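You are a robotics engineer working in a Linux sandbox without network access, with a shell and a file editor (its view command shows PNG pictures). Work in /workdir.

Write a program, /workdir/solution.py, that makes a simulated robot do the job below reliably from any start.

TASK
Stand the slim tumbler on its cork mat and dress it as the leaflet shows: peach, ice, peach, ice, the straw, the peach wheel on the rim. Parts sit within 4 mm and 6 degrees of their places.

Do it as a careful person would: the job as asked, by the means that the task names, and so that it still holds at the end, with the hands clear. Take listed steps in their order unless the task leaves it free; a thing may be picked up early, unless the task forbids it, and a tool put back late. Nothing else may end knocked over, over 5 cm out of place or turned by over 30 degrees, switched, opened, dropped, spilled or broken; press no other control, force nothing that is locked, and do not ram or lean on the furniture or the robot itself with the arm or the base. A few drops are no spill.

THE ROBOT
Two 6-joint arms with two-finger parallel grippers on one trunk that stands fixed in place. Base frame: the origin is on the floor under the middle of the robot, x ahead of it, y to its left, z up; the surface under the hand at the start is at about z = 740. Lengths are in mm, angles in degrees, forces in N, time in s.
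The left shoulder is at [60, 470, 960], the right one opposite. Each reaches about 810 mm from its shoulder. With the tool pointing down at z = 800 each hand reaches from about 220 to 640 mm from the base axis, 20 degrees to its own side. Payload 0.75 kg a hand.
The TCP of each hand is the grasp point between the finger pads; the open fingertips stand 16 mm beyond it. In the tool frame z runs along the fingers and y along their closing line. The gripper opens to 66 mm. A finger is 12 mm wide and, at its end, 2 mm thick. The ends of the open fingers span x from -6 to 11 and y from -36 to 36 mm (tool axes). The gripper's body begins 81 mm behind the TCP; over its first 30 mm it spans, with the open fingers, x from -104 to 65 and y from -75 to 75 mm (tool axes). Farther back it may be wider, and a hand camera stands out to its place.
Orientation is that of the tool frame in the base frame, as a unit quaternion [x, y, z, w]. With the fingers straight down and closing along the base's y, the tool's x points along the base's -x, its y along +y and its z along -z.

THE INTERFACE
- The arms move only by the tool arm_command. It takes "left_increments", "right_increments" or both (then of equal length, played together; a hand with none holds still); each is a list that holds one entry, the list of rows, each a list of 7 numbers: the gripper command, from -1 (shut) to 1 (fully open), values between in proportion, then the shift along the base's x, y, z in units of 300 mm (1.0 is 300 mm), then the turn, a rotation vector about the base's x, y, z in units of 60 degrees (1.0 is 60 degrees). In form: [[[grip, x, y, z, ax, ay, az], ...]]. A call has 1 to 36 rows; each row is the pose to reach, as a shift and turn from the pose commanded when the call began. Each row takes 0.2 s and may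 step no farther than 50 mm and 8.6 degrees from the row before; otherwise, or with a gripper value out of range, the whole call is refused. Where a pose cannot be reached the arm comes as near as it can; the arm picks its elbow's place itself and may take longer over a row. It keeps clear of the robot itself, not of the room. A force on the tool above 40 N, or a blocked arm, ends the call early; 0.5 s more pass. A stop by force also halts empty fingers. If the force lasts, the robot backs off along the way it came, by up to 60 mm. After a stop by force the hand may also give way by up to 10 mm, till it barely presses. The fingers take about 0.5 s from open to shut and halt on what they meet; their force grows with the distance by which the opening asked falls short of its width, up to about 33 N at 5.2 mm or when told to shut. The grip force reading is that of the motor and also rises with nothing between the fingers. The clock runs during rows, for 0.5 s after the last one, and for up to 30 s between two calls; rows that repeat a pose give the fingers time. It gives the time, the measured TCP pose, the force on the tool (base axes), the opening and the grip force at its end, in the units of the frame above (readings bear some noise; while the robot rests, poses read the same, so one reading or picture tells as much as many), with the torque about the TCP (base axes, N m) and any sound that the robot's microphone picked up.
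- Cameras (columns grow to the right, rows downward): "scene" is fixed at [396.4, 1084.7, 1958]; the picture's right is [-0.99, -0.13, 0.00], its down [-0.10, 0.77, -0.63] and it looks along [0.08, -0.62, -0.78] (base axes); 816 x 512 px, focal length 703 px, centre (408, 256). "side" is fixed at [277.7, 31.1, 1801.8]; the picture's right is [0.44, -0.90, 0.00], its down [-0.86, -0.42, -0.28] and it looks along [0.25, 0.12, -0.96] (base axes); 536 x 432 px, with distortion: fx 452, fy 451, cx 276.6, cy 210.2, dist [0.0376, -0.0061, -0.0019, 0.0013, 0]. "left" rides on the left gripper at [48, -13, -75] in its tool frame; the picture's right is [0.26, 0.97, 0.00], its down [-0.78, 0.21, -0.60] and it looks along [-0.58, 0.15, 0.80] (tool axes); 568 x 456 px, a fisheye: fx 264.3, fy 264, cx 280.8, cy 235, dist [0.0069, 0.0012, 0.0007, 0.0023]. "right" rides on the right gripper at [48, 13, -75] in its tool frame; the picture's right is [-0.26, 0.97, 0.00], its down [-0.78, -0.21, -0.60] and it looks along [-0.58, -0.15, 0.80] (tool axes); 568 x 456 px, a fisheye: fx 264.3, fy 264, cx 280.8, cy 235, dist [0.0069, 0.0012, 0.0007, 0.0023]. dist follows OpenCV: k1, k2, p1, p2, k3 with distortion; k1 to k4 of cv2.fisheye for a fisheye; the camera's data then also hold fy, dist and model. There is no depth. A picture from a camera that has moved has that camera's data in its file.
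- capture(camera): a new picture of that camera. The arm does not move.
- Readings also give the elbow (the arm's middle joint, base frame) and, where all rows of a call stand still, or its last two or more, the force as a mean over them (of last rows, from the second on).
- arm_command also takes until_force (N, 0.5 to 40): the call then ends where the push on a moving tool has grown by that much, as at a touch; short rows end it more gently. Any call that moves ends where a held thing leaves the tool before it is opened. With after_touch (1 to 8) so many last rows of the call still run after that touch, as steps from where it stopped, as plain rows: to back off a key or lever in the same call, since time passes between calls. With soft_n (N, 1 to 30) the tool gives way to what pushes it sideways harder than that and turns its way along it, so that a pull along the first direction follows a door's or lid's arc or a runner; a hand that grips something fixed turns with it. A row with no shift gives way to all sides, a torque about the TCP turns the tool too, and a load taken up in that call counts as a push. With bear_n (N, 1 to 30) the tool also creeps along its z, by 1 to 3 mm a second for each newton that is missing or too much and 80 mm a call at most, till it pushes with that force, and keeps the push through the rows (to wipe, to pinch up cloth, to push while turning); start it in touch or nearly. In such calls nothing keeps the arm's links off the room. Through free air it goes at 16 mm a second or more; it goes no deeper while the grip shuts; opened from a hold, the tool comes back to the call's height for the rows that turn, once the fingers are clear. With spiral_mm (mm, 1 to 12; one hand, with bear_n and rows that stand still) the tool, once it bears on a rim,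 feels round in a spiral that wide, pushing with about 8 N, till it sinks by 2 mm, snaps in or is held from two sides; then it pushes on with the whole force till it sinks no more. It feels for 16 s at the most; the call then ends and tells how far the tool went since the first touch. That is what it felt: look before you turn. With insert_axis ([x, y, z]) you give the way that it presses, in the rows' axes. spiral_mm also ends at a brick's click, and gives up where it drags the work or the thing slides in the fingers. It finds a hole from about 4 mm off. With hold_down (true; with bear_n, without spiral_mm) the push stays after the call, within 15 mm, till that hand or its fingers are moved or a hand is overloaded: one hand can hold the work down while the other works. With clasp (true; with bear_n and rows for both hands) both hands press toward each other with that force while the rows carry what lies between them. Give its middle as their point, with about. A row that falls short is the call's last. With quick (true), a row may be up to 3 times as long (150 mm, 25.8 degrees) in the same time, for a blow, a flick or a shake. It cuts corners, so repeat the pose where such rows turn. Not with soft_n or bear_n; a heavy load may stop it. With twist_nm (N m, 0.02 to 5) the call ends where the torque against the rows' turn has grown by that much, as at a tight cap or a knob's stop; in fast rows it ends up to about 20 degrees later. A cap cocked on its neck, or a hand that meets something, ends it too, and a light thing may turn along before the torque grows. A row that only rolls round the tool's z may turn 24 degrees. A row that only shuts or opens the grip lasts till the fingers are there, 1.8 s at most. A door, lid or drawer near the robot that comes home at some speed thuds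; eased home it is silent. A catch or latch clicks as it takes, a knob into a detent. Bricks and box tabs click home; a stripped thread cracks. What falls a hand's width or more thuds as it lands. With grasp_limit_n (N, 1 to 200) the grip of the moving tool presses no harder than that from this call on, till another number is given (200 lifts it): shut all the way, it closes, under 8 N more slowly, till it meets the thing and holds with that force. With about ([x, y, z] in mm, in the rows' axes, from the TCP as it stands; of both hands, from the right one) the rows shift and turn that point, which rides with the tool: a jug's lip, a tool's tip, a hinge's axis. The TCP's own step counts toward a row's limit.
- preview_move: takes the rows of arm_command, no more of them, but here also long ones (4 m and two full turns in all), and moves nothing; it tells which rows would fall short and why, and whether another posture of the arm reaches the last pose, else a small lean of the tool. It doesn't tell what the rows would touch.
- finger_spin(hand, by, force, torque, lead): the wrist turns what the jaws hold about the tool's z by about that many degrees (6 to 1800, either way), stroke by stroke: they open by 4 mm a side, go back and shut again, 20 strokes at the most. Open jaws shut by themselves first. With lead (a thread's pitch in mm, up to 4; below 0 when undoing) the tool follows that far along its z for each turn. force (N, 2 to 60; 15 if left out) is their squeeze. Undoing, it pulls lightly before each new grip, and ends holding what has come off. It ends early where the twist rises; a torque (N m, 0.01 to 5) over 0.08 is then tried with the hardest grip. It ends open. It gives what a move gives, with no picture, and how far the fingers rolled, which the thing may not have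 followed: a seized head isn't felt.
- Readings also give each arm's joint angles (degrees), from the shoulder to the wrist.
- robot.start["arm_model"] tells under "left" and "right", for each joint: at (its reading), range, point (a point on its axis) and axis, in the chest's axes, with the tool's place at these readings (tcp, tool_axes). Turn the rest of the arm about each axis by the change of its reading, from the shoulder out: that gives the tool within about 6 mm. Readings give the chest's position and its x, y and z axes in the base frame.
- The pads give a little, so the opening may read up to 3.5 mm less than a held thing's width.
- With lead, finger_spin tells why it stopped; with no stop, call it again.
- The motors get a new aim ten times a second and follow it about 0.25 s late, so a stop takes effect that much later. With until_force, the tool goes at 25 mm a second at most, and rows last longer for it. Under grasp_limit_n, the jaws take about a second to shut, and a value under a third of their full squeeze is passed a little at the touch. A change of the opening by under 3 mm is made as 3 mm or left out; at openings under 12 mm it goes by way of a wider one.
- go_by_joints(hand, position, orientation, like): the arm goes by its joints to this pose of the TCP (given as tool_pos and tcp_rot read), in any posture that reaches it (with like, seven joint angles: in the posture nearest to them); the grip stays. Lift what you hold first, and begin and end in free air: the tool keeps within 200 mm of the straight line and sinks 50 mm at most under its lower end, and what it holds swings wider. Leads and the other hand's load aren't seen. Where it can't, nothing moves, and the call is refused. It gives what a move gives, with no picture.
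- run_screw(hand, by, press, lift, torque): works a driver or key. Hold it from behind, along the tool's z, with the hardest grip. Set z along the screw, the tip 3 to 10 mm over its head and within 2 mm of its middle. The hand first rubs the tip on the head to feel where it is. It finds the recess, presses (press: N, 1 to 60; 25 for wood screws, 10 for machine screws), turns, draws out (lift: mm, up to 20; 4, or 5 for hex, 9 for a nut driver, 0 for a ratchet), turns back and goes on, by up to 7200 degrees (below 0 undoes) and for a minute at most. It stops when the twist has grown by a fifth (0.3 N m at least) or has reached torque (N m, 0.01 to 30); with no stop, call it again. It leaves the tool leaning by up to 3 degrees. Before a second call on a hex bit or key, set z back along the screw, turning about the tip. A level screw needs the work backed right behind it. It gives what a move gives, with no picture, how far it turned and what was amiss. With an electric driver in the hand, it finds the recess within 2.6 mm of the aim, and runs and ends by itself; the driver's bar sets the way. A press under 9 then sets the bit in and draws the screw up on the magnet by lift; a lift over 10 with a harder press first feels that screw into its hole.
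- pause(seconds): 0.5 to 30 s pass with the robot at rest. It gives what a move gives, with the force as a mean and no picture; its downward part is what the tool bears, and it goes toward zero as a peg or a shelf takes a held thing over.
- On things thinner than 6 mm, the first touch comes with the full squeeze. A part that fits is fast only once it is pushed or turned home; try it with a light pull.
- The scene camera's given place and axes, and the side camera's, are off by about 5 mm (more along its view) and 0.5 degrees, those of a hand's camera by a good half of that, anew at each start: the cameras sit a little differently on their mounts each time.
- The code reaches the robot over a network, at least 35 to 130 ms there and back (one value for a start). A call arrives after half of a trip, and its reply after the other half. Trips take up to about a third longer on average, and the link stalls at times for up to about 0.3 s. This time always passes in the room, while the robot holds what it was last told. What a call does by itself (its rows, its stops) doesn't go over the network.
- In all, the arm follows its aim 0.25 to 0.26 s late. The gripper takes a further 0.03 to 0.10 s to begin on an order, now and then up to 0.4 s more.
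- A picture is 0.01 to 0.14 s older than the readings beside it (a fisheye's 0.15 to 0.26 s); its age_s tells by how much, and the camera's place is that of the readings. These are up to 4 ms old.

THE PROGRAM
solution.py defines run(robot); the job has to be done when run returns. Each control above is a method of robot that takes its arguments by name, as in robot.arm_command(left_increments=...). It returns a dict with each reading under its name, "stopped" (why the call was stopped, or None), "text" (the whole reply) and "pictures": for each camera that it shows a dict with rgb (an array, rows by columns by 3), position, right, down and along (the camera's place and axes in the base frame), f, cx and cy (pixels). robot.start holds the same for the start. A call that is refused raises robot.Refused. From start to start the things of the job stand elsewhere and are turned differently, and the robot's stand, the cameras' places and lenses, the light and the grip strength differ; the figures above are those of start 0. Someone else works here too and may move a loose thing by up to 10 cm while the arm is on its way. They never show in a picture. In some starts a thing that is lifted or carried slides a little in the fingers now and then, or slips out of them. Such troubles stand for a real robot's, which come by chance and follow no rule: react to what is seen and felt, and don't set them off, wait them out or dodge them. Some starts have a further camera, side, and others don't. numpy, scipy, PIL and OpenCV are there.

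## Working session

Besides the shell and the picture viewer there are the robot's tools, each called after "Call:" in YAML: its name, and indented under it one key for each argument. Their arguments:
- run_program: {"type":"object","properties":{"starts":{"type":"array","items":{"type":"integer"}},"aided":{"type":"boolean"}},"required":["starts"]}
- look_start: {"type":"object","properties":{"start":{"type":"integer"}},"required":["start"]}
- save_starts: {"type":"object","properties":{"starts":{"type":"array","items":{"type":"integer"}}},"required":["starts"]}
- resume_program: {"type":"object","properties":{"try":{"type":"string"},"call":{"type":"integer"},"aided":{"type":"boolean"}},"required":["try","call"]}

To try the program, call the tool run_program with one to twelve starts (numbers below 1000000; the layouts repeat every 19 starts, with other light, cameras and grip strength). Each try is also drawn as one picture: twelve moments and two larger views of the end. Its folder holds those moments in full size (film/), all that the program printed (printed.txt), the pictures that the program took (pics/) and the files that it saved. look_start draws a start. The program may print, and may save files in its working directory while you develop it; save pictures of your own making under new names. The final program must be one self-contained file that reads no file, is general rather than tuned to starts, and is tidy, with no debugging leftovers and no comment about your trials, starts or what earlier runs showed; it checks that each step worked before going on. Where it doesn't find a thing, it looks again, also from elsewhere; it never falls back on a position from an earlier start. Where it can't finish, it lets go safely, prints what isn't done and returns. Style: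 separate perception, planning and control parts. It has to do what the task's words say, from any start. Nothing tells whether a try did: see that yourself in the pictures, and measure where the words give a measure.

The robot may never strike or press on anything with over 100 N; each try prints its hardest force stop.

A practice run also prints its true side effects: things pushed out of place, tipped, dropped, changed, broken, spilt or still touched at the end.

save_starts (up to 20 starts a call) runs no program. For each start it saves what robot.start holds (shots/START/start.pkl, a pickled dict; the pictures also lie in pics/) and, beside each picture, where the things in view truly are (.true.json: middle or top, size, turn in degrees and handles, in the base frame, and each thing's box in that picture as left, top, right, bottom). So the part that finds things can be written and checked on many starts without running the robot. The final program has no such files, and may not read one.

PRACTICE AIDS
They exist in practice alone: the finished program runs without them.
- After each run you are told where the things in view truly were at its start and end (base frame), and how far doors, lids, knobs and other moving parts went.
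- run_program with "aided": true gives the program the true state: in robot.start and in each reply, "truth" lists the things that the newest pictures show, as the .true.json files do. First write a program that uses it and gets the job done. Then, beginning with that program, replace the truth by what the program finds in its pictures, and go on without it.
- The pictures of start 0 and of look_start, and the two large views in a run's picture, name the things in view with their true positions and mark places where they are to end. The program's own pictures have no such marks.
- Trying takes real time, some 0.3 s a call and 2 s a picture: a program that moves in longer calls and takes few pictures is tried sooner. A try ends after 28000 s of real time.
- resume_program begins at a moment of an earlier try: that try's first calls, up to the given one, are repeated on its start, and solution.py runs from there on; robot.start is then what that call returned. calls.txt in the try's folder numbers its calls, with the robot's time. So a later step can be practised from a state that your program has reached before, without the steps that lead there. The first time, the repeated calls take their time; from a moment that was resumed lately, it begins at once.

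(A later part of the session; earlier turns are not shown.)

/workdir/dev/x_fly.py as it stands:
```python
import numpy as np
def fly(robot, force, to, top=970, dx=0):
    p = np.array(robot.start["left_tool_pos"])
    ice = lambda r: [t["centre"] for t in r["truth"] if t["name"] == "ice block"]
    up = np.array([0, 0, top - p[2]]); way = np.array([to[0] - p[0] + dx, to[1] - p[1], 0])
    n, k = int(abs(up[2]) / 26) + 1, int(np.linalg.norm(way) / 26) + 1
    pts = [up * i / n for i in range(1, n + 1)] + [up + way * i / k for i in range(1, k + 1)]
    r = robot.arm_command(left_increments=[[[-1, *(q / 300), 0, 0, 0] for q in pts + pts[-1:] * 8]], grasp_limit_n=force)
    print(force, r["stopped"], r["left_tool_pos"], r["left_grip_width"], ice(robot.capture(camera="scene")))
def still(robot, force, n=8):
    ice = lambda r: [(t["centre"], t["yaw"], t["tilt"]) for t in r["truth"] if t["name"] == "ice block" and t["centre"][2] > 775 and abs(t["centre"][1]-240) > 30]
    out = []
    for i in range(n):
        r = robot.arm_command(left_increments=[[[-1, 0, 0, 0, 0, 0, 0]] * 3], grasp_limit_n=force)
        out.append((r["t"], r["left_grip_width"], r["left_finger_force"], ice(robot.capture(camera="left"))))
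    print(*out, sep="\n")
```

```bash
cd /workdir && cat src/p4_planning.py
```

```text
# ======================================================================================
# Planning
# ======================================================================================

FULL_WIDTH = 66.0


def hand_at(point, heading, lean, bank=0.0):
    """The pose with the pads at the point and the fingers leaning along the heading. Unbanked, they close level."""
    ahead, c, s = direction(heading), np.cos(np.radians(lean)), np.sin(np.radians(lean))
    x, z = -c * ahead - s * UP, s * ahead - c * UP
    R = turn(bank * ahead) @ np.array([x, np.cross(z, x), z]).T
    return pose(point - R @ PAD, R)


def holding(held, T, heading=None):
    """The hand's pose that brings its load to pose T. A round load is turned to give the hand this heading."""
    if heading is not None:
        T = T @ pose(rotation=turn((heading - heading_of(inverse(held))) * UP))
    return T @ inverse(held)


def centred(held, kind):
    """A thing's pose in the tool frame once the pads have closed on it."""
    if kind is STRAW:
        held = pose(PAD, turn_onto(held[:3, 2], held[:3, 2] * [1, 0, 1])) @ shifted(held, -PAD)
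    if kind.period:
        face = max(np.vstack([held[:3, :3].T, -held[:3, :3].T]), key=lambda normal: normal[1])
        held = pose(held[:3, 3], turn_onto(face, [0, 1, 0]) @ held[:3, :3])
    return shifted(held, [0, -held[1, 3], 0])


def heading_of(T):
    return bearing(T[:3, 1]) - 90


def straw_gap(obstacles, outward):
    """The side of the glass on which the straw has most room. Obstacles are (points, how far they give way)."""
    sides = np.arange(0, 360, 4.0)
    hulls = [(cv2.convexHull(points[:, :2].astype(np.float32)), give) for points, give in obstacles]
    rooms = np.array([[give - STRAW_RADIUS - cv2.pointPolygonTest(hull, spot[:2], True) for hull, give in hulls]
                      for spot in ring(GLASS_BORE - STRAW_RADIUS, 0, len(sides))])
    risks = sum(np.roll(np.exp(-rooms / 1.5).sum(1), k) for k in range(-2, 3))
    askew = abs(wrapped(sides - outward, 180))      # across the arm, the wheel's place opposite is hard to reach
    risks = risks * np.interp(askew, (55, 70, 80), (1, 2, 8)) + 0.25 * (askew > 45)
    print("gap", sides[np.argmin(risks)], rooms[np.argmin(risks)])  # dbg
    return float(sides[np.argmin(risks)])


@lru_cache(maxsize=64)
def hand_boxes(width):
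    """Boxes round the gripper in the tool frame, as pairs of corners."""
    boxes = [((-108, -25, -150), (-30, 25, -80)), ((-42, -75, -140), (42, 75, -80)),
             ((35, -28, -110), (66, 28, -62)), ((-38, -38, -240), (38, 38, -140))]
    cuts = np.array([[z, *xs, ys[1]] for z, xs, ys in FINGER_CUTS[::-1]])
    levels = (16.4, 12, 8, 3, -3, -9, -15, -22, -30, -40, -52, -82)
    for z1, z0 in zip(levels, levels[1:]):
        x0, x1, thick = (np.interp(z0, cuts[:, 0], column) for column in cuts.T[1:])
        boxes += [((x0, width / 2, z0), (x1, width / 2 + thick, z1)),
                  ((x0, -width / 2 - thick, z0), (x1, -width / 2, z1))]
    return np.array(boxes, float)


def box_points(boxes, spacing):
    return np.vstack([np.stack(np.meshgrid(*(np.linspace(a, b, 2 + int((b - a) / spacing)) for a, b in zip(*box))),
                               -1).reshape(-1, 3) for box in boxes])


def distance_to_boxes(points, boxes):
    outside = np.maximum(boxes[:, 0] - points[:, None], points[:, None] - boxes[:, 1])
    return float(np.sqrt((np.maximum(outside, 0) ** 2).sum(-1).min()))


class Planner:
    """Picks poses and routes for one arm."""
    LONGEST_REACH = 594.0   # from shoulder to wrist

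    def __init__(self, world, side):
        self.world, self.side = world, side
        self.model = world.arms[side]
        self.kinematics = self.model.kinematics

    def outward(self, point):
        return bearing(point - self.kinematics.shoulder)

    def wrist(self, T):
        """The wrist's place as seen from the shoulder."""
        return placed(T, [0, 0, -200]) - self.kinematics.shoulder

    def within_reach(self, T):
        """The pose, drawn in toward the shoulder as far as is needed."""
        wrist = self.wrist(T)
        excess = length(wrist[:2]) - np.sqrt((self.LONGEST_REACH - 3) ** 2 - wrist[2] ** 2)
        return shifted(T, -max(excess, 0) * direction(bearing(wrist)))

    def view(self, point, height, lean=15.0, swing=0.0):
        """A pose from which the hand's camera sees a point well."""
        heading = self.outward(point) + swing
        ahead = (height + 70) * np.tan(np.radians(lean + 8)) - 65
        return self.within_reach(hand_at(point + height * UP - ahead * direction(heading), heading, lean))

    def view_down(self, point):
        """A pose with the hand's camera at or over the point, from where it sees what is right below."""
        mount = self.world.cameras[self.side].pose[:3, 3]
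        spin = pose(rotation=turn(-90 * UP))
        options = [(lean / 5 + higher / 3, pose(point + higher * UP - T[:3, :3] @ mount, T[:3, :3]))
                   for lean, higher in itertools.product(range(15, 45, 5), (0, 15, 30))
                   for T in [hand_at(point, self.outward(point), lean) @ spin]]
        return self.choose(options, FULL_WIDTH, rise=0.0)

    def present(self):
        return self.kinematics.solve(self.world.tool(self.side), self.model.true_joints())

    def posture(self, T):
        """The joints for a pose, with the elbow up and the wrist bent the usual way."""
        joints = self.kinematics.solve(T, [-bearing(self.wrist(T)), 30, 70, 0, 60, 0])
        if joints[4] < 0:
            joints[3:] = joints[3] + 180, -joints[4], joints[5] + 180
        return wrapped(joints)

    def strain(self, T):
        """How awkward a pose is for the arm; infinite if it is out of reach."""
        reach = length(self.wrist(T))
        if reach > self.LONGEST_REACH:
            return np.inf
        joints, limits = self.posture(T), self.kinematics.limits
        miss = length(twist_between(self.kinematics.forward(joints)[0], T))
        if miss > 0.5 or joints[4] < 12 or (joints < limits[:, 0] + 8).any() or (joints > limits[:, 1] - 8).any():
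            return np.inf
        return max(reach - 555, 0) / 4 + max(30 - joints[4], 0) / 2 + max(abs(joints[5]) - 60, 0) / 30

    def clearance(self, T, width, ignore=()):
        """The least gap that the hand and its load leave to the things and the table."""
        boxes, to_tool = hand_boxes(width), inverse(T)
        gaps = [placed(T, box_points(boxes, 1e3))[:, 2].min() - TABLE]
        loads = [placed(T @ thing.pose, thing.kind.bulk) for thing in self.world.known() if thing.holder == self.side]
        for thing in self.world.known():
            if thing not in ignore and thing.holder != self.side:
                at, bulk = self.world.where(thing), thing.kind.bulk
                gaps.append(distance_to_boxes(placed(to_tool @ at, bulk), boxes))
                bounds = np.array([[bulk.min(0), bulk.max(0)]])
                gaps += [distance_to_boxes(placed(inverse(at), load), bounds) for load in loads]
        for other in self.world.arms.values():
            at = self.world.tool(other.side)
            if other is not self.model and length(at[:3, 3] - T[:3, 3]) < 350:
                gaps.append(distance_to_boxes(placed(to_tool @ at, box_points(hand_boxes(other.width), 25)), boxes))
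        return min(gaps)

    def cheapest(self, options, width, ignore=(), rise=60.0):
        """The full cost and the best of (cost, pose, ...) options that the hand can come down to from above."""
        best, best_cost = None, np.inf
        for option in sorted(options, key=lambda option: option[0]):
            cost, T = option[:2]
            if cost >= best_cost:
                break
            cost += max(self.strain(T), self.strain(shifted(T, rise * UP)))
            if cost < best_cost:
                gap = min(self.clearance(shifted(T, dz * UP), width, ignore) for dz in (0, rise / 2, rise))
                cost += np.inf if gap < 2 else 2 * max(12 - gap, 0)
                if cost < best_cost:
                    best, best_cost = option, cost
        return best_cost, best

    def choose(self, options, width, ignore=(), rise=60.0):
        """The best option, less its cost."""
        _, best = self.cheapest(options, width, ignore, rise)
        if best is None:
            raise Trouble("no pose is in reach and clear")
        return best[1:] if len(best) > 2 else best[1]

    def line(self, joints, goal, step=26.0):
        """Joint steps that take the tool straight to the goal."""
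        start = self.kinematics.forward(joints)[0]
        way = twist_between(start, goal)
        count = int(np.ceil(max(length(way[:3]) / step, length(way[3:]) / min(5.5, step / 2), 1)))
        path = []
        for k in range(1, count + 1):
            joints = self.kinematics.solve(nudged(start, way * k / count), joints)
            path.append(joints)
        return path

    def sweep(self, joints, goal, step=26.0):
        """Even joint steps to the goal."""
        way = self.posture(goal) - joints
        speeds = np.array([self.kinematics.forward(joints + f * way)[1] @ way for f in np.linspace(0, 1, 7)])
        count = int(np.ceil(max(np.linalg.norm(speeds[:, :3], axis=1).max() / step,
                                np.linalg.norm(speeds[:, 3:], axis=1).max() / 5.5, abs(way).max() / 9, 1)))
        return [joints + way * k / count for k in range(1, count + 1)]

    def route(self, goal, width, level=False, step=26.0, gap=14.0, ignore=()):
        """Up, across and down to the goal, as low as is clear. With level, a load stays upright."""
        joints, here = self.present(), self.world.tool(self.side)
        ends = min(self.clearance(here, width, ignore), self.clearance(goal, width, ignore))
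        for height in max(here[2, 3], goal[2, 3]) + np.arange(0, 260, 15):
            first, second = (self.within_reach(shifted(T, (height - T[2, 3]) * UP)) for T in (here, goal))
            up = self.line(joints, first, step) if height > here[2, 3] + 1 else []
            across = (self.line if level else self.sweep)(up[-1] if up else joints, second, step)
            wanted = gap if height > max(here[2, 3], goal[2, 3]) else min(gap, max(ends - 1, 8))
            if all(self.clearance(self.kinematics.forward(q)[0], width, ignore) >= wanted for q in across):
                return up + across + (self.line(across[-1], goal, step) if height > goal[2, 3] + 1 else [])
        raise Trouble("no clear route")
```

View /workdir/start0/pics/000_scene.png

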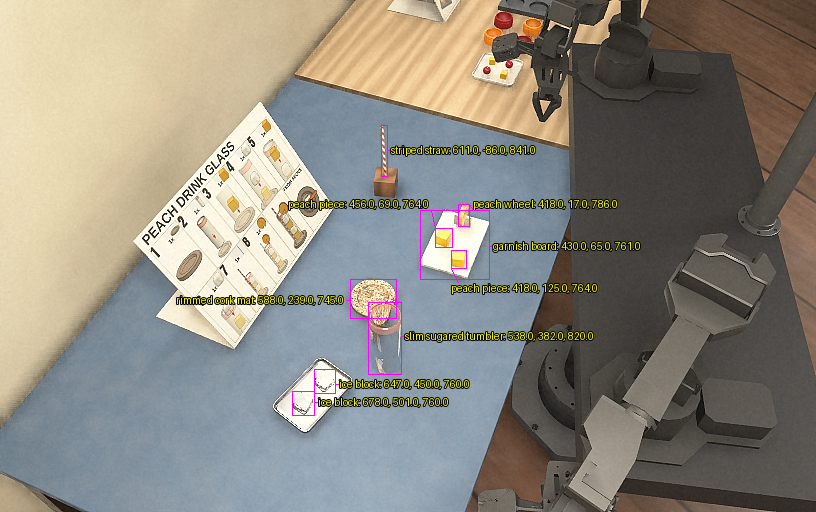

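```bash
cd /workdir && cat dev/x_fly.py > solution.py && cat >> solution.py <<'EOF'
def run(robot):
    still(robot, 33, 8)
EOF
cat src/p5_control.py | sed -n 1,220p
```

```text
# ======================================================================================
# Control
# ======================================================================================

class Arm:
    """Drives one arm. Its joints stick, so each command leads the way that a joint is going."""
    PLAY = np.array([0.10, 0.84, 0.33, 0.0, 0.0, 0.0])      # the lead that a joint needs to move
    MOST_ROWS = 34

    def __init__(self, robot, world, side):
        self.robot, self.world, self.side = robot, world, side
        self.plan, self.model = Planner(world, side), world.arms[side]
        self.opening, self.held_width = FULL_WIDTH, 0.0
        self.forget_command()

    @property
    def tool(self):
        return self.world.tool(self.side)

    @property
    def width(self):
        return self.model.width

    def forget_command(self):
        self.command, self.lead = self.model.joints.copy(), np.zeros(6)

    def play(self, joints):
        T, _, points = self.model.kinematics.forward(joints)
        reach = length((placed(T, [0, 0, -100]) - points[1])[:2])
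        return self.PLAY * [1, reach / 525, 1, 1, 1, 1]

    def send(self, commands, **options):
        """Plays joint commands as rows. Returns why the call was stopped, or None."""
        forward = self.model.kinematics.forward
        start = forward(self.command)[0]
        steps = [twist_between(start, forward(q)[0]) / ([300] * 3 + [60] * 3) for q in commands]
        rows = [[float(self.opening / 33 - 1), *map(float, step)] for step in steps]
        try:
            reply = self.robot.arm_command(**{self.side + "_increments": [rows]}, **options)
        except self.robot.Refused as refusal:
            raise Trouble(f"a move was refused: {refusal}")
        self.world.read(reply)
        self.command = commands[-1]
        if reply["stopped"]:
            self.forget_command()
        return reply["stopped"]

    def follow(self, path, rest=2, **options):
        """Moves along a path of true joint angles, then rests for some rows."""
        joints, command, commands = self.plan.present(), self.command, []
        for following in path:
            step, play = following - joints, self.play(following)
            lead = np.clip(self.lead + step * play / 0.025, -play, play)
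            command = command + step + lead - self.lead
            commands.append(command)
            joints, self.lead = following, lead
        commands += [command] * rest
        for first in range(0, len(commands), self.MOST_ROWS):
            stopped = self.send(commands[first:first + self.MOST_ROWS], **options)
            if stopped:
                raise Trouble(f"the {self.side} arm was stopped: {stopped}")

    def slide(self, goal, step=26.0, **options):
        self.follow(self.plan.line(self.plan.present(), goal, step), **options)

    def rise(self, height, step=26.0):
        self.slide(self.plan.within_reach(shifted(self.tool, height * UP)), step)

    def travel(self, goal, **options):
        self.follow(self.plan.route(goal, max(self.width, self.opening), **options))

    def settle(self, goal, across=0.6, down=1.2, angle=0.6, tries=7):
        """Corrects the pose till it is at the goal, asking a little less with each try."""
        for attempt in range(tries):
            error = twist_between(self.tool, goal) / (1 + 0.15 * attempt)
            if length(error[:2]) < across and abs(error[2]) < down and length(error[3:]) < angle:
                return
            self.slide(goal, 10.0, rest=1)

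    def reach(self, goal, step=10.0):
        self.slide(goal, step)
        self.settle(goal)

    def wait(self, seconds):
        self.world.read(self.robot.pause(seconds=seconds))

    def open(self, width=FULL_WIDTH, **options):
        self.opening = min(width, FULL_WIDTH)
        self.send([self.command] * 2, **options)

    def bears(self, force):
        """Whether the fingers press harder than this. Readings are taken till their noise leaves no doubt."""
        readings = [self.model.squeeze]
        while len(readings) < 8 and abs(np.mean(readings) - force) < 0.55 / np.sqrt(len(readings)):
            self.send([self.command])
            readings.append(self.model.squeeze)
        return np.mean(readings) > force

    def shut(self, force):
        """Shuts the fingers with this force at most."""
        self.opening = 0.0
        self.send([self.command] * 3, grasp_limit_n=force)
        for _ in range(6):
            before = self.width
            self.send([self.command] * 2)
            if abs(self.width - before) < 0.3:
                break

    def prime(self):
        """Readies the empty fingers for a pinch.

        Under 10 mm they move in steps of 2 mm. They land as far over an even width as twice the
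        fraction of their opening, so they close on nothing till that is well short of the next one.
        """
        for _ in range(30):
            self.open(16, grasp_limit_n=200)
            print("prime", self.width)  # dbg
            if 0.45 < self.width % 1 < 0.75:
                break
            self.open(8)

    def pinch(self, width):
        """Closes on a thin, soft thing that shutting would crush, by asking for hardly less than its width."""
        asked = width - 0.15
        for attempt in range(8):
            self.open(16)
            self.open(asked)
            print("pinch", round(asked, 2), self.width, self.model.squeeze)  # dbg
            if self.bears(max(0.9 - 0.1 * attempt, 0.5)) or self.width < 0.8 * width:
                break
            asked = np.clip(self.width + 0.2, 0.9 * width, asked)
```

Call:
resume_program:
  try: "101_start94"
  call: 142
  aided: true

```text
start 94: the program ran to its end; ended at 186 s after 16 calls; force stops 0; side effects: pg ice1 is still touched; picture: runs/108_start94/film.png
truly, at the start (base frame, mm): rimmed cork mat middle [580.0, 237.0, 745.0], turned -85.0 degrees; slim sugared tumbler middle [715.0, 357.0, 820.0], turned -101.0 degrees; peach piece middle [406.0, 132.0, 764.0], turned -76.0 degrees; ice block middle [571.0, 638.0, 760.0], turned -93.0 degrees; peach piece middle [458.0, 89.0, 764.0], turned -96.0 degrees; ice block middle [560.0, 580.0, 760.0], turned -107.0 degrees; peach wheel middle [435.0, 28.0, 786.0], turned -88.0 degrees; striped straw middle [494.0, -111.0, 841.0], turned -79.0 degrees; garnish board middle [434.0, 78.0, 761.0], turned -88.0 degrees; wooden straw stand middle [491.0, -110.0, 765.0], turned -79.0 degrees
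truly, at the end (base frame, mm): rimmed cork mat middle [581.0, 237.0, 745.0], turned -85.0 degrees; slim sugared tumbler middle [580.0, 238.0, 825.0], turned -115.0 degrees; peach piece middle [406.0, 132.0, 764.0], turned -76.0 degrees; ice block middle [571.0, 638.0, 760.0], turned -93.0 degrees; ice block middle [563.0, 582.0, 808.0], turned -104.0 degrees; peach wheel middle [435.0, 28.0, 786.0], turned -88.0 degrees; striped straw middle [494.0, -111.0, 841.0], turned -79.0 degrees; steel ice pan middle [568.0, 610.0, 746.0], turned -101.0 degrees; peach cube middle [349.0, -549.0, 753.0], turned -105.0 degrees; cocktail cherry middle [396.0, -561.0, 753.0], turned -78.0 degrees; wooden straw stand middle [491.0, -110.0, 765.0], turned -79.0 degrees; square fruit dish middle [366.0, -579.0, 746.0], turned -105.0 degrees; peach cube middle [383.0, -609.0, 753.0], turned -87.0 degrees
(175.9, 29.9, 26.7, [([562.0, 582.0, 805.0], -104.0, 5)])
(177.2, 29.9, 27.1, [([562.0, 582.0, 806.0], -104.0, 5)])
(178.6, 29.9, 26.5, [([562.0, 582.0, 806.0], -104.0, 5)])
(180.0, 29.9, 26.7, [([563.0, 582.0, 807.0], -104.0, 5)])
(181.4, 29.9, 26.3, [([563.0, 582.0, 807.0], -104.0, 5)])
(182.8, 29.9, 26.4, [([563.0, 582.0, 807.0], -104.0, 5)])
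(184.1, 29.9, 27.1, [([563.0, 582.0, 808.0], -104.0, 5)])
(185.5, 29.9, 27.1, [([563.0, 582.0, 808.0], -104.0, 5)])
```

```bash
cd /workdir && cp dev/final_101.py solution.py && ls dev | tr '\n' ' '; echo; ls runs/104_start94 | head -20 | tr '\n' ' '; echo; for d in runs/*; do [ -f $d/log.pkl ] && echo -n "$(basename $d) "; done; echo; cat dev/stub.py; cat dev/main.py | tail -60
```

```text
__pycache__ an1.py an2.py an3.py an4.py an5.py an6.py an7.py an8.py bak066 bak071 bak081 bak084 bak096 bak101 build.py crop.py dr.py drops.py e1.py e10.py e2.py e3.py e4.py e5.py e6.py e7.py e70.py e71.py e72.py e73.py e8.py e80.py e9.py e90.py e91.py e92.py e93.py e94.py e95.py e96.py e97.py ed.py edge.py endm.py ends.json exp1.py exp2.py exp3.py exp4.py exp5.py exp5r.py fall.py feas.py fin.py final_066.py final_071.py final_081.py final_084.py final_096.py final_101.py fr.py fr2.py gaps.py geo.py gh.py gl.py go.py harness.py ho.py ice1.py ice2.py ice3.py ice4.py ices.py inject.py jaw.txt jumps.py kin.py leaf.py lg.py lint.py main.py montage.py mot.py opp.py pics.py pinches.py plotD.py relw.py relw2.py replay.py res.sh rstat.py scat.py shapes.py show.py showlog.py slides.py sm.sh sol_glass.py state_189.pkl state_251.pkl state_681.pkl state_708.pkl state_715.pkl state_717.pkl state_733.pkl sth2.py sthist.py stub.py t1.py t10.py t11.py t12.py t13.py t14.py t2.py t20.py t21.py t22.py t23.py t3.py t30.py t31.py t32.py t33.py t34.py t35.py t36.py t37.py t38.py t39.py t4.py t40.py t41.py t42.py t43.py t44.py t45.py t46.py t47.py t48.py t49.py t5.py t50.py t6.py t60.py t61.py t62.py t63.py t64.py t65.py t66.py t67.py t7.py t8.py t9.py thick.py topview.py tr.py util.py w1.py wh.py wh92.py wh92b.py x_ask.py x_creep.py x_drop.py x_fall.py x_far.py x_fly.py x_fric.py x_fric2.py x_ice.py x_jaw.py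 x_probe.py x_straw.py x_wedge.py x_wheel.py 
calls.txt dbg.txt film film.png log.pkl main_used.py pics printed.txt solution.py state_134.pkl state_175.pkl state_207.pkl state_3.pkl state_38.pkl state_423.pkl state_476.pkl state_539.pkl state_88.pkl 
004_start1 005_start7 006_start2 007_start0 007_start1 007_start3 007_start4 007_start5 007_start6 008_start4 009_start4 010_start12 011_start12 012_start0 013_start0 014_start0 014_start4 014_start7 015_start0 015_start7 016_start0 016_start4 017_start0 017_start2 017_start3 018_start0 018_start2 019_start0 019_start2 019_start3 020_start4 021_start2 021_start4 022_start2 022_start4 023_start2 024_start2 025_start2 026_start2 027_start2 028_start0 028_start1 028_start3 028_start4 029_start0 029_start4 030_start0 030_start1 030_start3 030_start4 031_start0 032_start0 033_start0 033_start4 034_start1 034_start4 042_start0 042_start3 042_start4 046_start0 046_start4 047_start0 047_start3 047_start4 048_start0 048_start1 048_start5 049_start0 049_start4 053_start5 053_start6 053_start8 053_start9 055_start9 056_start9 057_start9 058_start10 058_start13 058_start14 058_start15 058_start16 058_start17 058_start18 059_start13 059_start16 059_start18 059_start19 059_start20 059_start21 059_start22 059_start23 060_start24 060_start25 060_start26 060_start27 060_start28 060_start29 060_start30 060_start31 061_start20 061_start24 061_start27 061_start28 061_start32 061_start33 062_start20 062_start33 062_start34 062_start35 063_start24 063_start33 063_start34 064_start24 064_start34 065_start20 065_start34 065_start36 065_start37 068_start1 068_start10 068_start2 068_start3 068_start5 068_start6 068_start8 068_start9 069_start0 069_start12 069_start14 069_start4 069_start5 069_start9 070_start11 070_start13 070_start16 070_start2 070_start7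 072_start57 073_start57 074_start57 075_start57 076_start0 077_start3 077_start7 078_start1 078_start10 078_start12 078_start2 078_start4 078_start7 079_start10 079_start12 079_start4 079_start7 080_start3 080_start7 082_start61 083_start61 083_start9 085_start75 086_start75 087_start18 088_start18 089_start18 090_start18 091_start18 092_start1 092_start12 092_start14 092_start27 092_start4 092_start6 093_start6 094_start13 094_start16 094_start17 094_start2 094_start27 094_start3 094_start5 094_start9 095_start10 095_start11 095_start15 095_start7 095_start8 098_start82 098_start92 098_start93 099_start93 100_start93 104_start94 104_start99 
import sys; sys.path.insert(0,'/workdir/dev')
import harness
def run(robot): harness.run(robot,harness.with_states)
            self.check_load(arm)
            print("  wheel", height, round(self.place(wheel)[2] - on_rim(side, 0)[2], 1), wheel.pose[:3, 3], round(wheel.fit.visible, 2), round(wheel.fit.support, 2))  # dbg
            if self.place(wheel)[2] > on_rim(side, min(height + 6, WHEEL_SLIT - 2))[2]:
                arm.rise(25, 8.0)
                raise Trouble("the wheel's slit has not taken the rim")
        arm.reach(over_rim(0), 3.0)
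        seated = self.where(wheel)
        arm.open(arm.width + 10)
        self.world.put(wheel, seated, [1.5, 1.5, 1.5, 0.7, 0.7, 2])
        arm.rise(35, 8.0)
        arm.open()
        self.confirm(arm, wheel)
        self.look_into_glass()
        self.confirm(arm, wheel)
        if not self.wheel_is_seated():
            raise Trouble("the wheel does not sit right on the rim")

    def inspect(self):
        """Puts right what has come out of place since its step was done, and tells what stays so."""
        for _ in range(3):
            self.find_glass()
            if self.wheel.holder is None and self.straw_lean() > 4.5:
                self.right_straw()
            if self.wheel_is_placed():
                break
            self.add_wheel()
        if angle_between(self.where(self.straw)[:3, 2], UP) > 6:
            print("Not done: the straw does not stand upright.")
        print("glass offset", self.place(self.glass) - self.seat())  # dbg
        if self.glass_offset() > 4:
            print("Not done: the glass is not in the middle of its mat.")

    def complete(self, step):
        self.doubts.clear()
        for self.attempt in range(self.TRIES):
            try:
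                step()
                return True
            except Trouble as trouble:
                print(f"Trying again, as {trouble}.")
                self.recover()
        return False

    def steps(self):
        pieces = [(name, partial(self.add_piece, self.things[name])) for name in self.PIECES]
        return [("the survey", self.survey), ("the glass on its mat", self.stand_glass), *pieces,
                ("the straw", self.add_straw), ("the wheel", self.add_wheel), ("the last look", self.inspect)]

    def run(self):
        steps = self.steps()
        for index, (title, step) in enumerate(steps):
            if not self.complete(step):
                print("Not done:", ", ".join(title for title, _ in steps[index:]))
                break
        self.withdraw()
        self.eyes.look("scene")  # dbg


def run(robot):
    Job(robot).run()
```

```bash
cd /workdir && cat dev/fall.py | head -50; echo -----; cat dev/drops.py | head -50; echo -----; cat dev/x_fall.py | head -40; echo ----; cat dev/fin.py | head -40; sed -n 1,16p src/p2_perception.py; grep -n "FINGER_CUTS" -A12 src/p2_perception.py | head -30
```

```text
"""fall.py: which pieces fallen on the table can be grasped"""
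import sys,json,glob,itertools,numpy as np,cv2
from multiprocessing import Pool
sys.path.insert(0,'/workdir/dev'); import main as m, harness
m.print=lambda *a,**k:None
st=sorted(glob.glob('/workdir/runs/065_start37/state_*.pkl'),key=lambda f:int(f.split('_')[-1][:-4]))[2]
job=harness.load_state(m,None,st); W=job.world; plan=job.left.plan
piece=W.things['ice 1']; grip=job.PIECE_GRIPS[piece.kind]; raised=grip.width/2-grip.depth
job.mat.pose=m.pose([588,239,751.]); job.glass.pose=m.pose([587,240,905.])
SETS={'now':(range(0,55,6),(0,-12,12),(0,-9,9)),'askew':(range(0,55,6),(0,-12,12,-24,24,-36,36),(0,-9,9)),
      'both':(range(0,55,6),(0,-12,12,-24,24,-36,36),(0,-9,9,-18,18))}
def cell(a):
    name,x,y=a; leans,askews,banks=SETS[name]; n=0
    p=np.array([x,y,757.])
    if np.hypot(x-588,y-239)<68: return 'G'
    for t in W.known():
        if t.name in('board','pan') and m.distance_to_boxes(m.placed(m.inverse(t.pose),[p]),np.array([[t.kind.bulk.min(0),t.kind.bulk.max(0)]]))<20: return 'o'
    for yaw in (0,22,45,68):
        piece.pose=m.pose(p,m.turn(yaw*m.UP))
        opts=[(1e3*k,m.hand_at(p+raised*m.UP,yaw+q+s,l,b)) for k,(b,s,l,q) in enumerate(itertools.product(banks,askews,leans,(0,90,180,270)))]
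        n+=plan.cheapest(opts,48,[piece],60)[1] is not None
    return '.' if n==4 else str(n)
if __name__=='__main__':
    xs=range(820,340,-25); ys=range(640,-60,-25)
    with Pool() as P:
        out={n:np.array(P.map(cell,[(n,x,y) for x in xs for y in ys])).reshape(len(xs),-1) for n in SETS}
    for i,x in enumerate(xs): print(x,'  |  '.join(''.join(out[n][i]) for n in SETS))
-----
"""drops.py RUNPREFIX: true pose of each piece just before and after its release"""
import sys,pickle,glob,numpy as np
for d in sorted(glob.glob(f'/workdir/runs/{sys.argv[1]}_*')):
    st,log=pickle.load(open(d+'/log.pkl','rb')); G=None; held=None; out=[]
    for k,(n,kw,r) in enumerate(log,1):
        if n!='capture' or not r.get('truth'): continue
        for t in r['truth']:
            if 'tumbler' in t['name']: G=np.array(t['centre'])
        if G is None: continue
        ins=[t for t in r['truth'] if t['name'] in('peach piece','ice block') and np.linalg.norm((t['centre']-G)[:2])<15]
        if not ins: continue
        top=max(ins,key=lambda t:t['centre'][2]); f=lambda t:f"{(t['centre']-G)[:2].astype(int).tolist()} z{t['centre'][2]:.0f} t{t['tilt']} y{t['yaw']:.0f}"
        if top['centre'][2]>885: held=(k,top)
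        elif held: print(d[-10:],held[0],held[1]['name'][:5],f(held[1]),'->',f(top),' below',[f(t) for t in ins if t is not top][-1:]); held=None
-----
"""stages a piece behind the mat, then runs the first steps of the job"""
import harness, numpy as np
def stage(name,far,aside,swing,last=5):
    def entry(r):
        import main as m
        job=m.Job(r); arm=job.left; job.complete(job.survey); job.find(job.mat); job.find(job.glass)
        piece=job.things[name]; job.find(piece)
        out=arm.plan.outward(job.seat()); p=job.seat()*[1,1,0]+far*m.direction(out)+aside*m.direction(out+90)
        grasps=job.grasps
        job.grasps=lambda *a:[o for o in grasps(*a) if 40<m.angle_between(-o[1][:3,2],m.UP)<46]
        job.take_piece(piece,False); del job.grasps; job.check_load(arm)
        goal=m.holding(piece.pose,m.pose(p+(m.TABLE+1-piece.kind.bulk[:,2].min())*m.UP),arm.plan.outward(p)+swing)
        arm.travel(m.shifted(goal,20*m.UP)); arm.reach(goal,6.); arm.open(); job.world.lose(piece); arm.rise(60)
        piece.last_pose=m.pose(job.seat()+[0,75,50]); m.print('staged',p); job.park(arm)
        twin=job.things[name[:-1]+'2']; job.find(twin)
        steps=job.steps; job.steps=lambda:steps()[1:last]; job.run()
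    return entry
----
import sys,pickle,numpy as np
st,log=pickle.load(open(sys.argv[1]+'/log.pkl','rb')); last={}; pieces=[]
for n,kw,r in log:
    if n=='capture' and r.get('truth'):
        for t in r['truth']: last[t['name']]=t
        g=last.get('slim sugared tumbler')
        if g:
            for t in r['truth']:
                if t['name'] in('peach piece','ice block') and np.linalg.norm(np.subtract(t['centre'],g['centre'])[:2])<15 and t['centre'][2]<880:
                    pieces=[p for p in pieces if abs(p['centre'][2]-t['centre'][2])>12]+[t]
if not last: sys.exit()
c=lambda n:np.array(last[n]['centre']); G=c('slim sugared tumbler'); o=[f"TRUE glass {(G-c('rimmed cork mat')-[0,0,80]).tolist()}"]
o+=[f"{p['name'][0]}{np.linalg.norm((p['centre']-G)[:2]):.0f}/z{p['centre'][2]:.0f}/t{p['tilt']}" for p in sorted(pieces,key=lambda p:p['centre'][2])]
for n in ('striped straw','peach wheel'):
    if n in last:
        d=c(n)-G; a=np.degrees(np.arctan2(d[1],d[0])); o.append(f"{n.split()[1]} r{np.hypot(*d[:2]):.0f} az{a:.0f} z{c(n)[2]:.0f} t{last[n]['tilt']}"+(f" yaw{(last[n]['yaw']-a+90)%180-90:.0f}" if 'wheel' in n else ''))
print(' '.join(o))
# ======================================================================================
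# The things
# ======================================================================================

GLASS_RADIUS, GLASS_BORE, GLASS_HEIGHT, GLASS_DEPTH = 29.0, 26.0, 160.0, 146.0
RIM_RADIUS, MAT_RECESS = 27.3, 6.0
STRAW_RADIUS, STRAW_LENGTH = 3.0, 190.0
STRAW_TIP = -STRAW_LENGTH / 2 * UP
STRIPE_PITCH = 19.0
WHEEL_RADIUS, WHEEL_THICKNESS, WHEEL_SLIT = 25.0, 10.0, 21.0
PEACH_SIDE, ICE_SIDE = 27.5, 33.0


@dataclass(eq=False)
class Kind:
    """What a thing looks like: a convex shape that stands out in one colour channel."""
53:FINGER_CUTS = [(16.35, (-1.94, 7.95), (0.0, 1.7)), (-14, (-12.7, 14.05), (2.9, 14.9)),
54-               (-36, (-21, 22), (4.5, 27)), (-62, (-30, 31), (3, 44)), (-82, (-30, 31), (3, 44))]
55-
56-
57-def finger_part(width, sign, part):
58-    return np.array([[x, sign * (width / 2 + y), z]
59:                     for z, xs, ys in FINGER_CUTS[part:part + 2] for x in xs for y in ys])
60-
61-
62-# ======================================================================================
63-# Perception: pictures
64-# ======================================================================================
65-
66-class Picture:
67-    """One picture with its lens, its colours balanced on the blue table."""
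68-    TABLE_COLOUR = np.array([125.0, 143.0, 163.0], np.float32)
69-    FISHEYE_FIELD = 63.0
70-
71-    def __init__(self, camera, data):
--
491:        for sign, part in itertools.product((-1, 1), range(len(FINGER_CUTS) - 1)):
492-            picture.cover(mask, placed(self.tool(side), finger_part(self.arms[side].width, sign, part)), 3)
493-
494-    def ground(self, point):
495-        """The height of what a thing at this place would stand on."""
496-        for name, floor, reach in (("board", 0, (85, 55)), ("pan", -10, (68, 43)), ("mat", -MAT_RECESS, (8, 8))):
497-            base = self.things[name]
498-            if base.pose is not None and (abs(placed(inverse(base.pose), point)[:2]) < reach).all():
499-                return base.pose[2, 3] + floor
500-        return TABLE
```

```bash
cd /workdir && for d in runs/104_* runs/098_* runs/095_* runs/094_* runs/092_* runs/078_*; do echo -n "$(basename $d) "; python dev/fin.py $d | cut -c1-130; done; python dev/drops.py 104; python dev/drops.py 098;  python dev/drops.py 095
```

```text
104_start94 TRUE glass [-2.0, 0.0, 0.0] p4/z773/t0 i7/z804/t169 p6/z833/t9 i6/z864/t11 straw r19 az6 z854 t2 wheel r26 az-176 z909 t0 yaw2
104_start99 TRUE glass [1.0, -2.0, 0.0] p3/z773/t92 i5/z802/t95 p6/z830/t13 i6/z862/t15 straw r19 az-16 z854 t3 wheel r27 az158 z909 t0 yaw2
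098_start82 TRUE glass [0.0, 1.0, 0.0] p6/z773/t92 i4/z801/t90 p6/z832/t3 i7/z862/t10 straw r21 az145 z854 t1 wheel r26 az-36 z909 t0 yaw-0
098_start92 TRUE glass [2.0, 0.0, 0.0] p4/z773/t0 i7/z803/t87 p6/z831/t10 i6/z862/t15 straw r22 az-77 z854 t0 wheel r27 az100 z909 t0 yaw3
098_start93 TRUE glass [3.0, -1.0, 0.0] p3/z773/t92 i5/z801/t84 p8/z830/t11 i6/z861/t15 straw r21 az11 z854 t0 wheel r27 az-170 z909 t0 yaw-0
095_start10 TRUE glass [0.0, 1.0, 0.0] p6/z773/t0 i6/z803/t87 p6/z831/t9 i5/z863/t14 straw r19 az-18 z854 t2 wheel r94 az-126 z745 t90 yaw-69
095_start11 TRUE glass [2.0, -1.0, 0.0] p6/z773/t92 i6/z802/t96 p7/z830/t14 i6/z861/t20 straw r21 az85 z854 t1 wheel r259 az15 z765 t27 yaw27
095_start15 TRUE glass [0.0, 1.0, 0.0] p3/z773/t0 i5/z804/t7 p5/z834/t5 i7/z864/t6 straw r84 az177 z743 t90 wheel r303 az-122 z786 t0 yaw20
095_start7 TRUE glass [1.0, 0.0, 0.0] p3/z773/t0 i8/z803/t87 p7/z832/t6 i6/z863/t11 straw r90 az-152 z743 t90 wheel r265 az-137 z786 t0 yaw14
095_start8 TRUE glass [0.0, -1.0, 0.0] p5/z773/t91 i5/z803/t87 p9/z831/t9 i5/z862/t10 straw r174 az-137 z752 t95 wheel r300 az-124 z786 t0 ya
094_start13 TRUE glass [0.0, -1.0, 0.0] straw r382 az-97 z841 t2 wheel r269 az-127 z786 t0 yaw4
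094_start16 TRUE glass [0.0, -1.0, 0.0] p6/z773/t91 i6/z802/t98 straw r363 az-98 z841 t2 wheel r278 az-122 z786 t0 yaw54
094_start17 TRUE glass [3.0, -2.0, 0.0] p4/z773/t92 i6/z802/t3 p7/z833/t7 i6/z863/t95 straw r448 az-94 z841 t2 wheel r276 az-125 z786 t0 yaw-1
094_start2 TRUE glass [0.0, -1.0, 0.0] p3/z773/t91 i6/z802/t86 p8/z830/t99 i5/z860/t106 straw r381 az-78 z841 t2 wheel r297 az-123 z786 t0 ya
094_start27 TRUE glass [2.0, 0.0, 0.0] p2/z773/t0 i5/z804/t170 p8/z834/t3 i7/z864/t16 straw r378 az-108 z841 t2 wheel r302 az-124 z786 t0 yaw-
094_start3 TRUE glass [-3.0, 0.0, 0.0] p6/z773/t180 i6/z803/t87 p5/z830/t90 i3/z860/t160 straw r303 az-102 z841 t2 wheel r285 az-140 z786 t0 
094_start5 TRUE glass [-2.0, 0.0, 0.0] p4/z773/t180 i7/z804/t88 p8/z832/t6 i6/z863/t7 straw r446 az-89 z841 t2 wheel r328 az-129 z786 t0 yaw3
094_start9 TRUE glass [0.0, -1.0, 0.0] p1/z773/t0 i7/z803/t87 p6/z831/t95 straw r327 az-83 z841 t2 wheel r237 az-130 z786 t0 yaw30
092_start1 TRUE glass [-1.0, 0.0, 0.0] p5/z773/t0 i7/z803/t98 p8/z831/t12 i7/z862/t176 straw r367 az-91 z841 t2 wheel r295 az-131 z786 t0 yaw
092_start12 TRUE glass [0.0, 1.0, 0.0] p7/z773/t0 i5/z803/t99 p7/z834/t91 i7/z864/t97 straw r348 az-88 z841 t2 wheel r349 az-126 z786 t0 yaw15
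092_start14 TRUE glass [0.0, 0.0, 0.0] p7/z773/t91 i8/z802/t100 p7/z830/t82 i8/z860/t6 straw r461 az-98 z841 t2 wheel r337 az-133 z786 t0 yaw-
092_start27 TRUE glass [2.0, -1.0, 0.0] p4/z773/t0 i6/z803/t99 i6/z833/t27 straw r377 az-108 z841 t2 wheel r301 az-124 z786 t0 yaw-10
092_start4 TRUE glass [-1.0, 0.0, 0.0] p4/z773/t91 i5/z803/t168 p6/z833/t6 i5/z863/t2 straw r419 az-90 z841 t2 wheel r241 az-122 z786 t0 yaw1
092_start6 TRUE glass [1.0, -1.0, 0.0] p6/z773/t180 i6/z804/t98 p5/z831/t78 straw r344 az-124 z841 t2 wheel r222 az-138 z786 t0 yaw2
078_start1 TRUE glass [0.0, 1.0, 0.0] straw r368 az-91 z841 t2 wheel r295 az-131 z786 t0 yaw4
078_start10 TRUE glass [-2.0, 1.0, 0.0] straw r323 az-95 z841 t2 wheel r285 az-138 z786 t0 yaw13
078_start12 TRUE glass [1.0, 0.0, 0.0] straw r347 az-88 z841 t2 wheel r349 az-126 z786 t0 yaw15
078_start2 TRUE glass [0.0, 0.0, 0.0] straw r382 az-78 z841 t2 wheel r298 az-123 z786 t0 yaw-17
078_start4 TRUE glass [0.0, -1.0, 0.0] straw r418 az-90 z841 t2 wheel r240 az-123 z786 t0 yaw12
078_start7 TRUE glass [0.0, -1.0, 0.0] straw r291 az-105 z841 t2 wheel r263 az-137 z786 t0 yaw14
04_start94 81 peach [0, 1] z916 t1 y-24 -> [4, 2] z773 t0 y2  below []
04_start94 126 ice b [0, 0] z919 t1 y151 -> [-2, -5] z804 t170 y-91  below ['[4, 2] z773 t0 y2']
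04_start94 168 peach [-1, 1] z919 t0 y-24 -> [-1, 6] z833 t13 y-26  below ['[1, -7] z804 t170 y-94']
04_start94 202 ice b [-1, 2] z918 t7 y-110 -> [0, 6] z864 t11 y-109  below ['[1, -7] z804 t169 y-94']
04_start99 122 peach [-1, 1] z915 t2 y-114 -> [-2, -2] z773 t92 y-113  below []
04_start99 167 ice b [0, 1] z916 t2 y152 -> [-3, -3] z802 t95 y-79  below ['[-2, -2] z773 t92 y-113']
04_start99 220 peach [0, 2] z918 t2 y-24 -> [0, 5] z830 t18 y-29  below ['[2, -6] z802 t95 y-93']
04_start99 267 ice b [1, 1] z916 t7 y-111 -> [2, 6] z861 t14 y-119  below ['[-1, 6] z830 t12 y-31']
98_start82 76 peach [-1, 0] z918 t4 y152 -> [4, -5] z773 t92 y-165  below []
98_start82 111 ice b [-2, 1] z919 t7 y-112 -> [-6, -3] z801 t89 y-129  below ['[4, -4] z773 t92 y-166']
98_start82 148 peach [-1, 1] z918 t3 y-118 -> [2, 3] z832 t4 y-121  below ['[4, -4] z773 t92 y-166']
98_start82 198 ice b [-1, 0] z917 t6 y-113 -> [-5, -6] z862 t10 y-122  below ['[4, -4] z773 t92 y-167']
98_start92 195 peach [-2, 2] z916 t1 y-23 -> [3, 3] z773 t0 y47  below []
98_start92 236 ice b [1, 0] z916 t4 y154 -> [7, 0] z803 t87 y172  below ['[3, 3] z773 t0 y47']
98_start92 276 peach [0, 1] z916 t1 y-113 -> [-6, -4] z832 t9 y-144  below ['[7, 0] z803 t87 y173']
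98_start92 315 ice b [1, -1] z913 t11 y-109 -> [-1, 5] z863 t12 y-113  below ['[7, -1] z803 t87 y173']
98_start93 75 peach [-3, 1] z917 t2 y159 -> [0, 3] z773 t92 y-91  below []
98_start93 128 ice b [1, -1] z917 t5 y158 -> [0, -4] z801 t82 y-172  below ['[0, 3] z773 t92 y-91']
98_start93 165 peach [-1, 2] z917 t3 y-112 -> [-6, 3] z830 t13 y-110  below ['[5, -2] z802 t84 y-169']
98_start93 208 ice b [0, 0] z919 t3 y156 -> [-6, 1] z861 t14 y157  below ['[5, -2] z802 t83 y-169']
95_start10 76 peach [-1, 1] z919 t1 y-25 -> [-5, 3] z773 t0 y-19  below []
95_start10 114 ice b [-1, 0] z918 t4 y152 -> [1, -2] z803 t93 y162  below ['[-5, 3] z773 t0 y-20']
95_start10 156 peach [0, 2] z918 t2 y-117 -> [-4, 4] z831 t13 y-113  below ['[3, -4] z803 t90 y161']
95_start10 193 ice b [-1, -1] z915 t7 y-112 -> [-3, 4] z862 t13 y-116  below ['[3, -5] z803 t87 y160']
95_start11 62 peach [-3, 2] z915 t4 y157 -> [4, 0] z777 t92 y-160  below []
95_start11 100 ice b [-1, 0] z918 t1 y152 -> [-2, -6] z801 t97 y2  below ['[6, 2] z773 t92 y-74']
95_start11 138 peach [-1, 1] z915 t2 y-114 -> [-5, 1] z831 t14 y-115  below ['[2, -4] z802 t96 y-10']
95_start11 179 ice b [0, 0] z920 t6 y-110 -> [-6, 1] z861 t21 y-104  below ['[6, 0] z802 t96 y-12']
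95_start15 71 peach [0, 0] z916 t1 y-21 -> [2, 1] z773 t0 y-16  below []
95_start15 107 ice b [-1, 0] z918 t3 y156 -> [0, -4] z804 t7 y167  below ['[3, 0] z773 t0 y-17']
95_start15 141 peach [0, 0] z916 t2 y-111 -> [-2, -4] z834 t3 y-101  below ['[-4, -2] z804 t7 y170']
95_start15 179 ice b [-1, 0] z919 t4 y155 -> [7, 0] z864 t6 y159  below ['[-5, 0] z804 t7 y171']
095_start7 132 peach [-1, 1] z917 t0 y-28 -> [4, 1] z773 t0 y-52  below []
095_start7 181 ice b [0, 1] z918 t2 y148 -> [-3, 4] z803 t87 y169  below ['[3, -1] z773 t0 y-52']
095_start7 225 peach [0, 2] z915 t1 y-27 -> [0, -7] z832 t7 y-16  below ['[2, 7] z803 t87 y164']
095_start7 264 ice b [0, 0] z929 t6 y-114 -> [-2, -6] z863 t11 y-113  below ['[1, 8] z803 t87 y164']
095_start8 66 peach [-1, 1] z917 t4 y159 -> [3, -5] z773 t91 y-161  below []
095_start8 113 ice b [-2, 1] z917 t3 y154 -> [-2, -3] z803 t86 y134  below ['[2, -5] z773 t91 y-160']
095_start8 150 peach [0, 1] z917 t2 y-111 -> [0, 6] z831 t14 y-109  below ['[2, -5] z773 t91 y-160']
095_start8 186 ice b [0, 0] z916 t8 y-106 -> [-2, 5] z862 t10 y-106  below ['[2, -5] z773 t91 y-160']
```

```bash
cd /workdir && for d in runs/06[67]_* runs/071_* runs/081_* runs/084_* runs/09[67]_* runs/10[123]_*; do [ -f $d/printed.txt ] && { s=$(grep -c . $d/printed.txt); [ "$s" -gt 0 ] && { echo "== $(basename $d)"; cut -c1-150 $d/printed.txt | uniq -c | head -5; }; }; done 2>/dev/null | head -150
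```

```text
== 066_start38
      2 Trying again, as the glass is not in the middle of its mat.
== 066_start39
      1 Trying again, as a piece is in the straw's way.
== 066_start43
      2 Trying again, as a piece is in the straw's way.
== 067_start45
      1 Trying again, as the glass is not in the middle of its mat.
== 067_start47
      1 Trying again, as the glass is not in the middle of its mat.
== 067_start48
      1 Trying again, as the glass is not in the middle of its mat.
== 067_start49
      1 Trying again, as the glass is not in the middle of its mat.
== 071_start52
      1 Trying again, as the glass is not in the middle of its mat.
== 071_start56
      1 Trying again, as the glass is not in the middle of its mat.
== 071_start57
      1 Trying again, as the left arm was stopped: stopped in row 24 (left hand): the held thing left the tool; the commanded pose is now the measured one.
      7 Trying again, as no pose is in reach and clear.
      1 Not done: ice 1, peach 2, ice 2, the straw, the wheel, the last look
== 071_start58
      1 Trying again, as a piece is in the straw's way.
== 071_start59
      1 Trying again, as the glass is not in the middle of its mat.
== 081_start60
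      1 Trying again, as the mat is not where it was.
      1 Trying again, as the glass is not in the middle of its mat.
== 081_start61
      1 Trying again, as the glass is not in the middle of its mat.
      8 Trying again, as the straw is not where it was.
      1 Not done: the straw, the wheel, the last look
== 081_start62
      1 Trying again, as the glass is not in the middle of its mat.
      1 Trying again, as a piece is in the straw's way.
== 081_start64
      1 Trying again, as the wheel is not where it was.
== 081_start65
      1 Trying again, as a piece is in the straw's way.
== 081_start66
      1 Trying again, as the glass is not in the middle of its mat.
== 081_start68
      1 Trying again, as the left arm was stopped: stopped in row 14 (left hand): the held thing left the tool; the commanded pose is now the measured one.
      1 Trying again, as the left arm was stopped: stopped in row 13 (left hand): the held thing left the tool; the commanded pose is now the measured one.
== 081_start69
      1 Trying again, as the glass is not in the middle of its mat.
== 084_start70
      2 Trying again, as the glass is not in the middle of its mat.
== 084_start73
      3 Trying again, as the glass is not in the middle of its mat.
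      1 Trying again, as a piece is in the straw's way.
== 084_start75
      2 Trying again, as the mat is not where it was.
      1 Trying again, as the left arm was stopped: stopped in row 29 (left hand): the held thing left the tool; the commanded pose is now the measured one.
      7 Trying again, as no pose is in reach and clear.
      1 Not done: ice 1, peach 2, ice 2, the straw, the wheel, the last look
== 084_start77
      1 Trying again, as a piece is in the straw's way.
== 084_start79
      1 Trying again, as the ice 1 is not where it was.
== 084_start80
      2 Trying again, as the glass is not in the middle of its mat.
      1 Trying again, as a piece is in the straw's way.
== 084_start81
      1 Trying again, as the wheel's slit has not taken the rim.
== 096_start82
      1 Trying again, as the straw is not where it was.
== 096_start83
      1 Trying again, as a piece is in the straw's way.
== 096_start85
      1 Trying again, as the glass is not in the middle of its mat.
      1 Trying again, as a piece is in the straw's way.
== 096_start86
      1 Trying again, as the glass is not in the middle of its mat.
== 096_start88
      1 Trying again, as the glass is not in the middle of its mat.
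== 096_start91
      2 Trying again, as the glass is not in the middle of its mat.
== 096_start92
      2 Trying again, as the glass is not in the middle of its mat.
      1 Trying again, as the wheel is not to be found.
== 096_start93
      1 Trying again, as the glass is not in the middle of its mat.
      1 Trying again, as the glass is not where it was.
      7 Trying again, as the glass is not to be found.
      1 Not done: ice 2, the straw, the wheel, the last look
== 097_start93
      1 start {'stopped': None, 't': 300.8, 'left_tool_pos': [591.9, 260.2, 913.7], 'left_tcp_rot': [0.17, 0.97, -0.04, 0.15], 'left_force': [12.9, -4.4, -2.5
      1 t: 300.8
      1 left_tool_pos: [591.9, 260.2, 913.7]
      1 left_tcp_rot: [0.17, 0.973, -0.045, 0.15]
      1 left_force: [12.9, -4.4, -2.5]
== 101_start101
      1 Trying again, as the straw is not where it was.
== 101_start103
      1 Trying again, as the glass is not where it was.
== 101_start105
      1 Trying again, as the glass is not in the middle of its mat.
      1 Trying again, as a piece is in the straw's way.
== 101_start94
      1 Trying again, as the glass is not in the middle of its mat.
      1 Trying again, as the left arm was stopped: stopped in row 13 (left hand): the held thing left the tool; the commanded pose is now the measured one.
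      7 Trying again, as no pose is in reach and clear.
      1 Not done: ice 1, peach 2, ice 2, the straw, the wheel, the last look
== 101_start95
      1 Trying again, as the glass is not in the middle of its mat.
== 101_start98
      1 Trying again, as a piece is in the straw's way.
== 101_start99
      1 Trying again, as the glass is not in the middle of its mat.
      1 Trying again, as the left arm was stopped: stopped in row 15 (left hand): the held thing left the tool; the commanded pose is now the measured one.
      7 Trying again, as no pose is in reach and clear.
      1 Not done: ice 2, the straw, the wheel, the last look
== 102_start94
      1 start 179.2 [594.6, 462.9, 966.1] [-0.347, 0.929, 0.042, 0.121] 0.0 22.3 stopped in row 13 (left hand): the held thing left the tool; the commanded po
      1 None scene [([571.0, 638.0, 760.0], -93.0, 7), ([782.0, 617.0, 756.0], 90.0, 103)]
      1 None left [([571.0, 638.0, 760.0], -93.0, 7), ([782.0, 617.0, 756.0], 90.0, 103)]
      1 None scene [([571.0, 638.0, 760.0], -93.0, 7), ([782.0, 617.0, 756.0], 90.0, 103)]
      1 None left [([571.0, 638.0, 760.0], -93.0, 7), ([782.0, 617.0, 756.0], 90.0, 103)]
== 103_start99
      1 start 412.5 [598.7, 333.2, 971.8] [0.113, 0.982, -0.021, 0.148] 0.4 0.1 stopped in row 15 (left hand): the held thing left the tool; the commanded pos
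      1 None scene [([685.0, 20.0, 756.0], -140.0, 7), ([576.0, 234.0, 803.0], 124.0, 87)]
      1 None left [([685.0, 20.0, 756.0], -140.0, 7), ([576.0, 234.0, 803.0], 124.0, 87)]
      1 None scene [([685.0, 20.0, 756.0], -140.0, 7), ([576.0, 234.0, 803.0], 124.0, 87)]
      1 None left [([685.0, 20.0, 756.0], -140.0, 7), ([576.0, 234.0, 803.0], 124.0, 87)]
```

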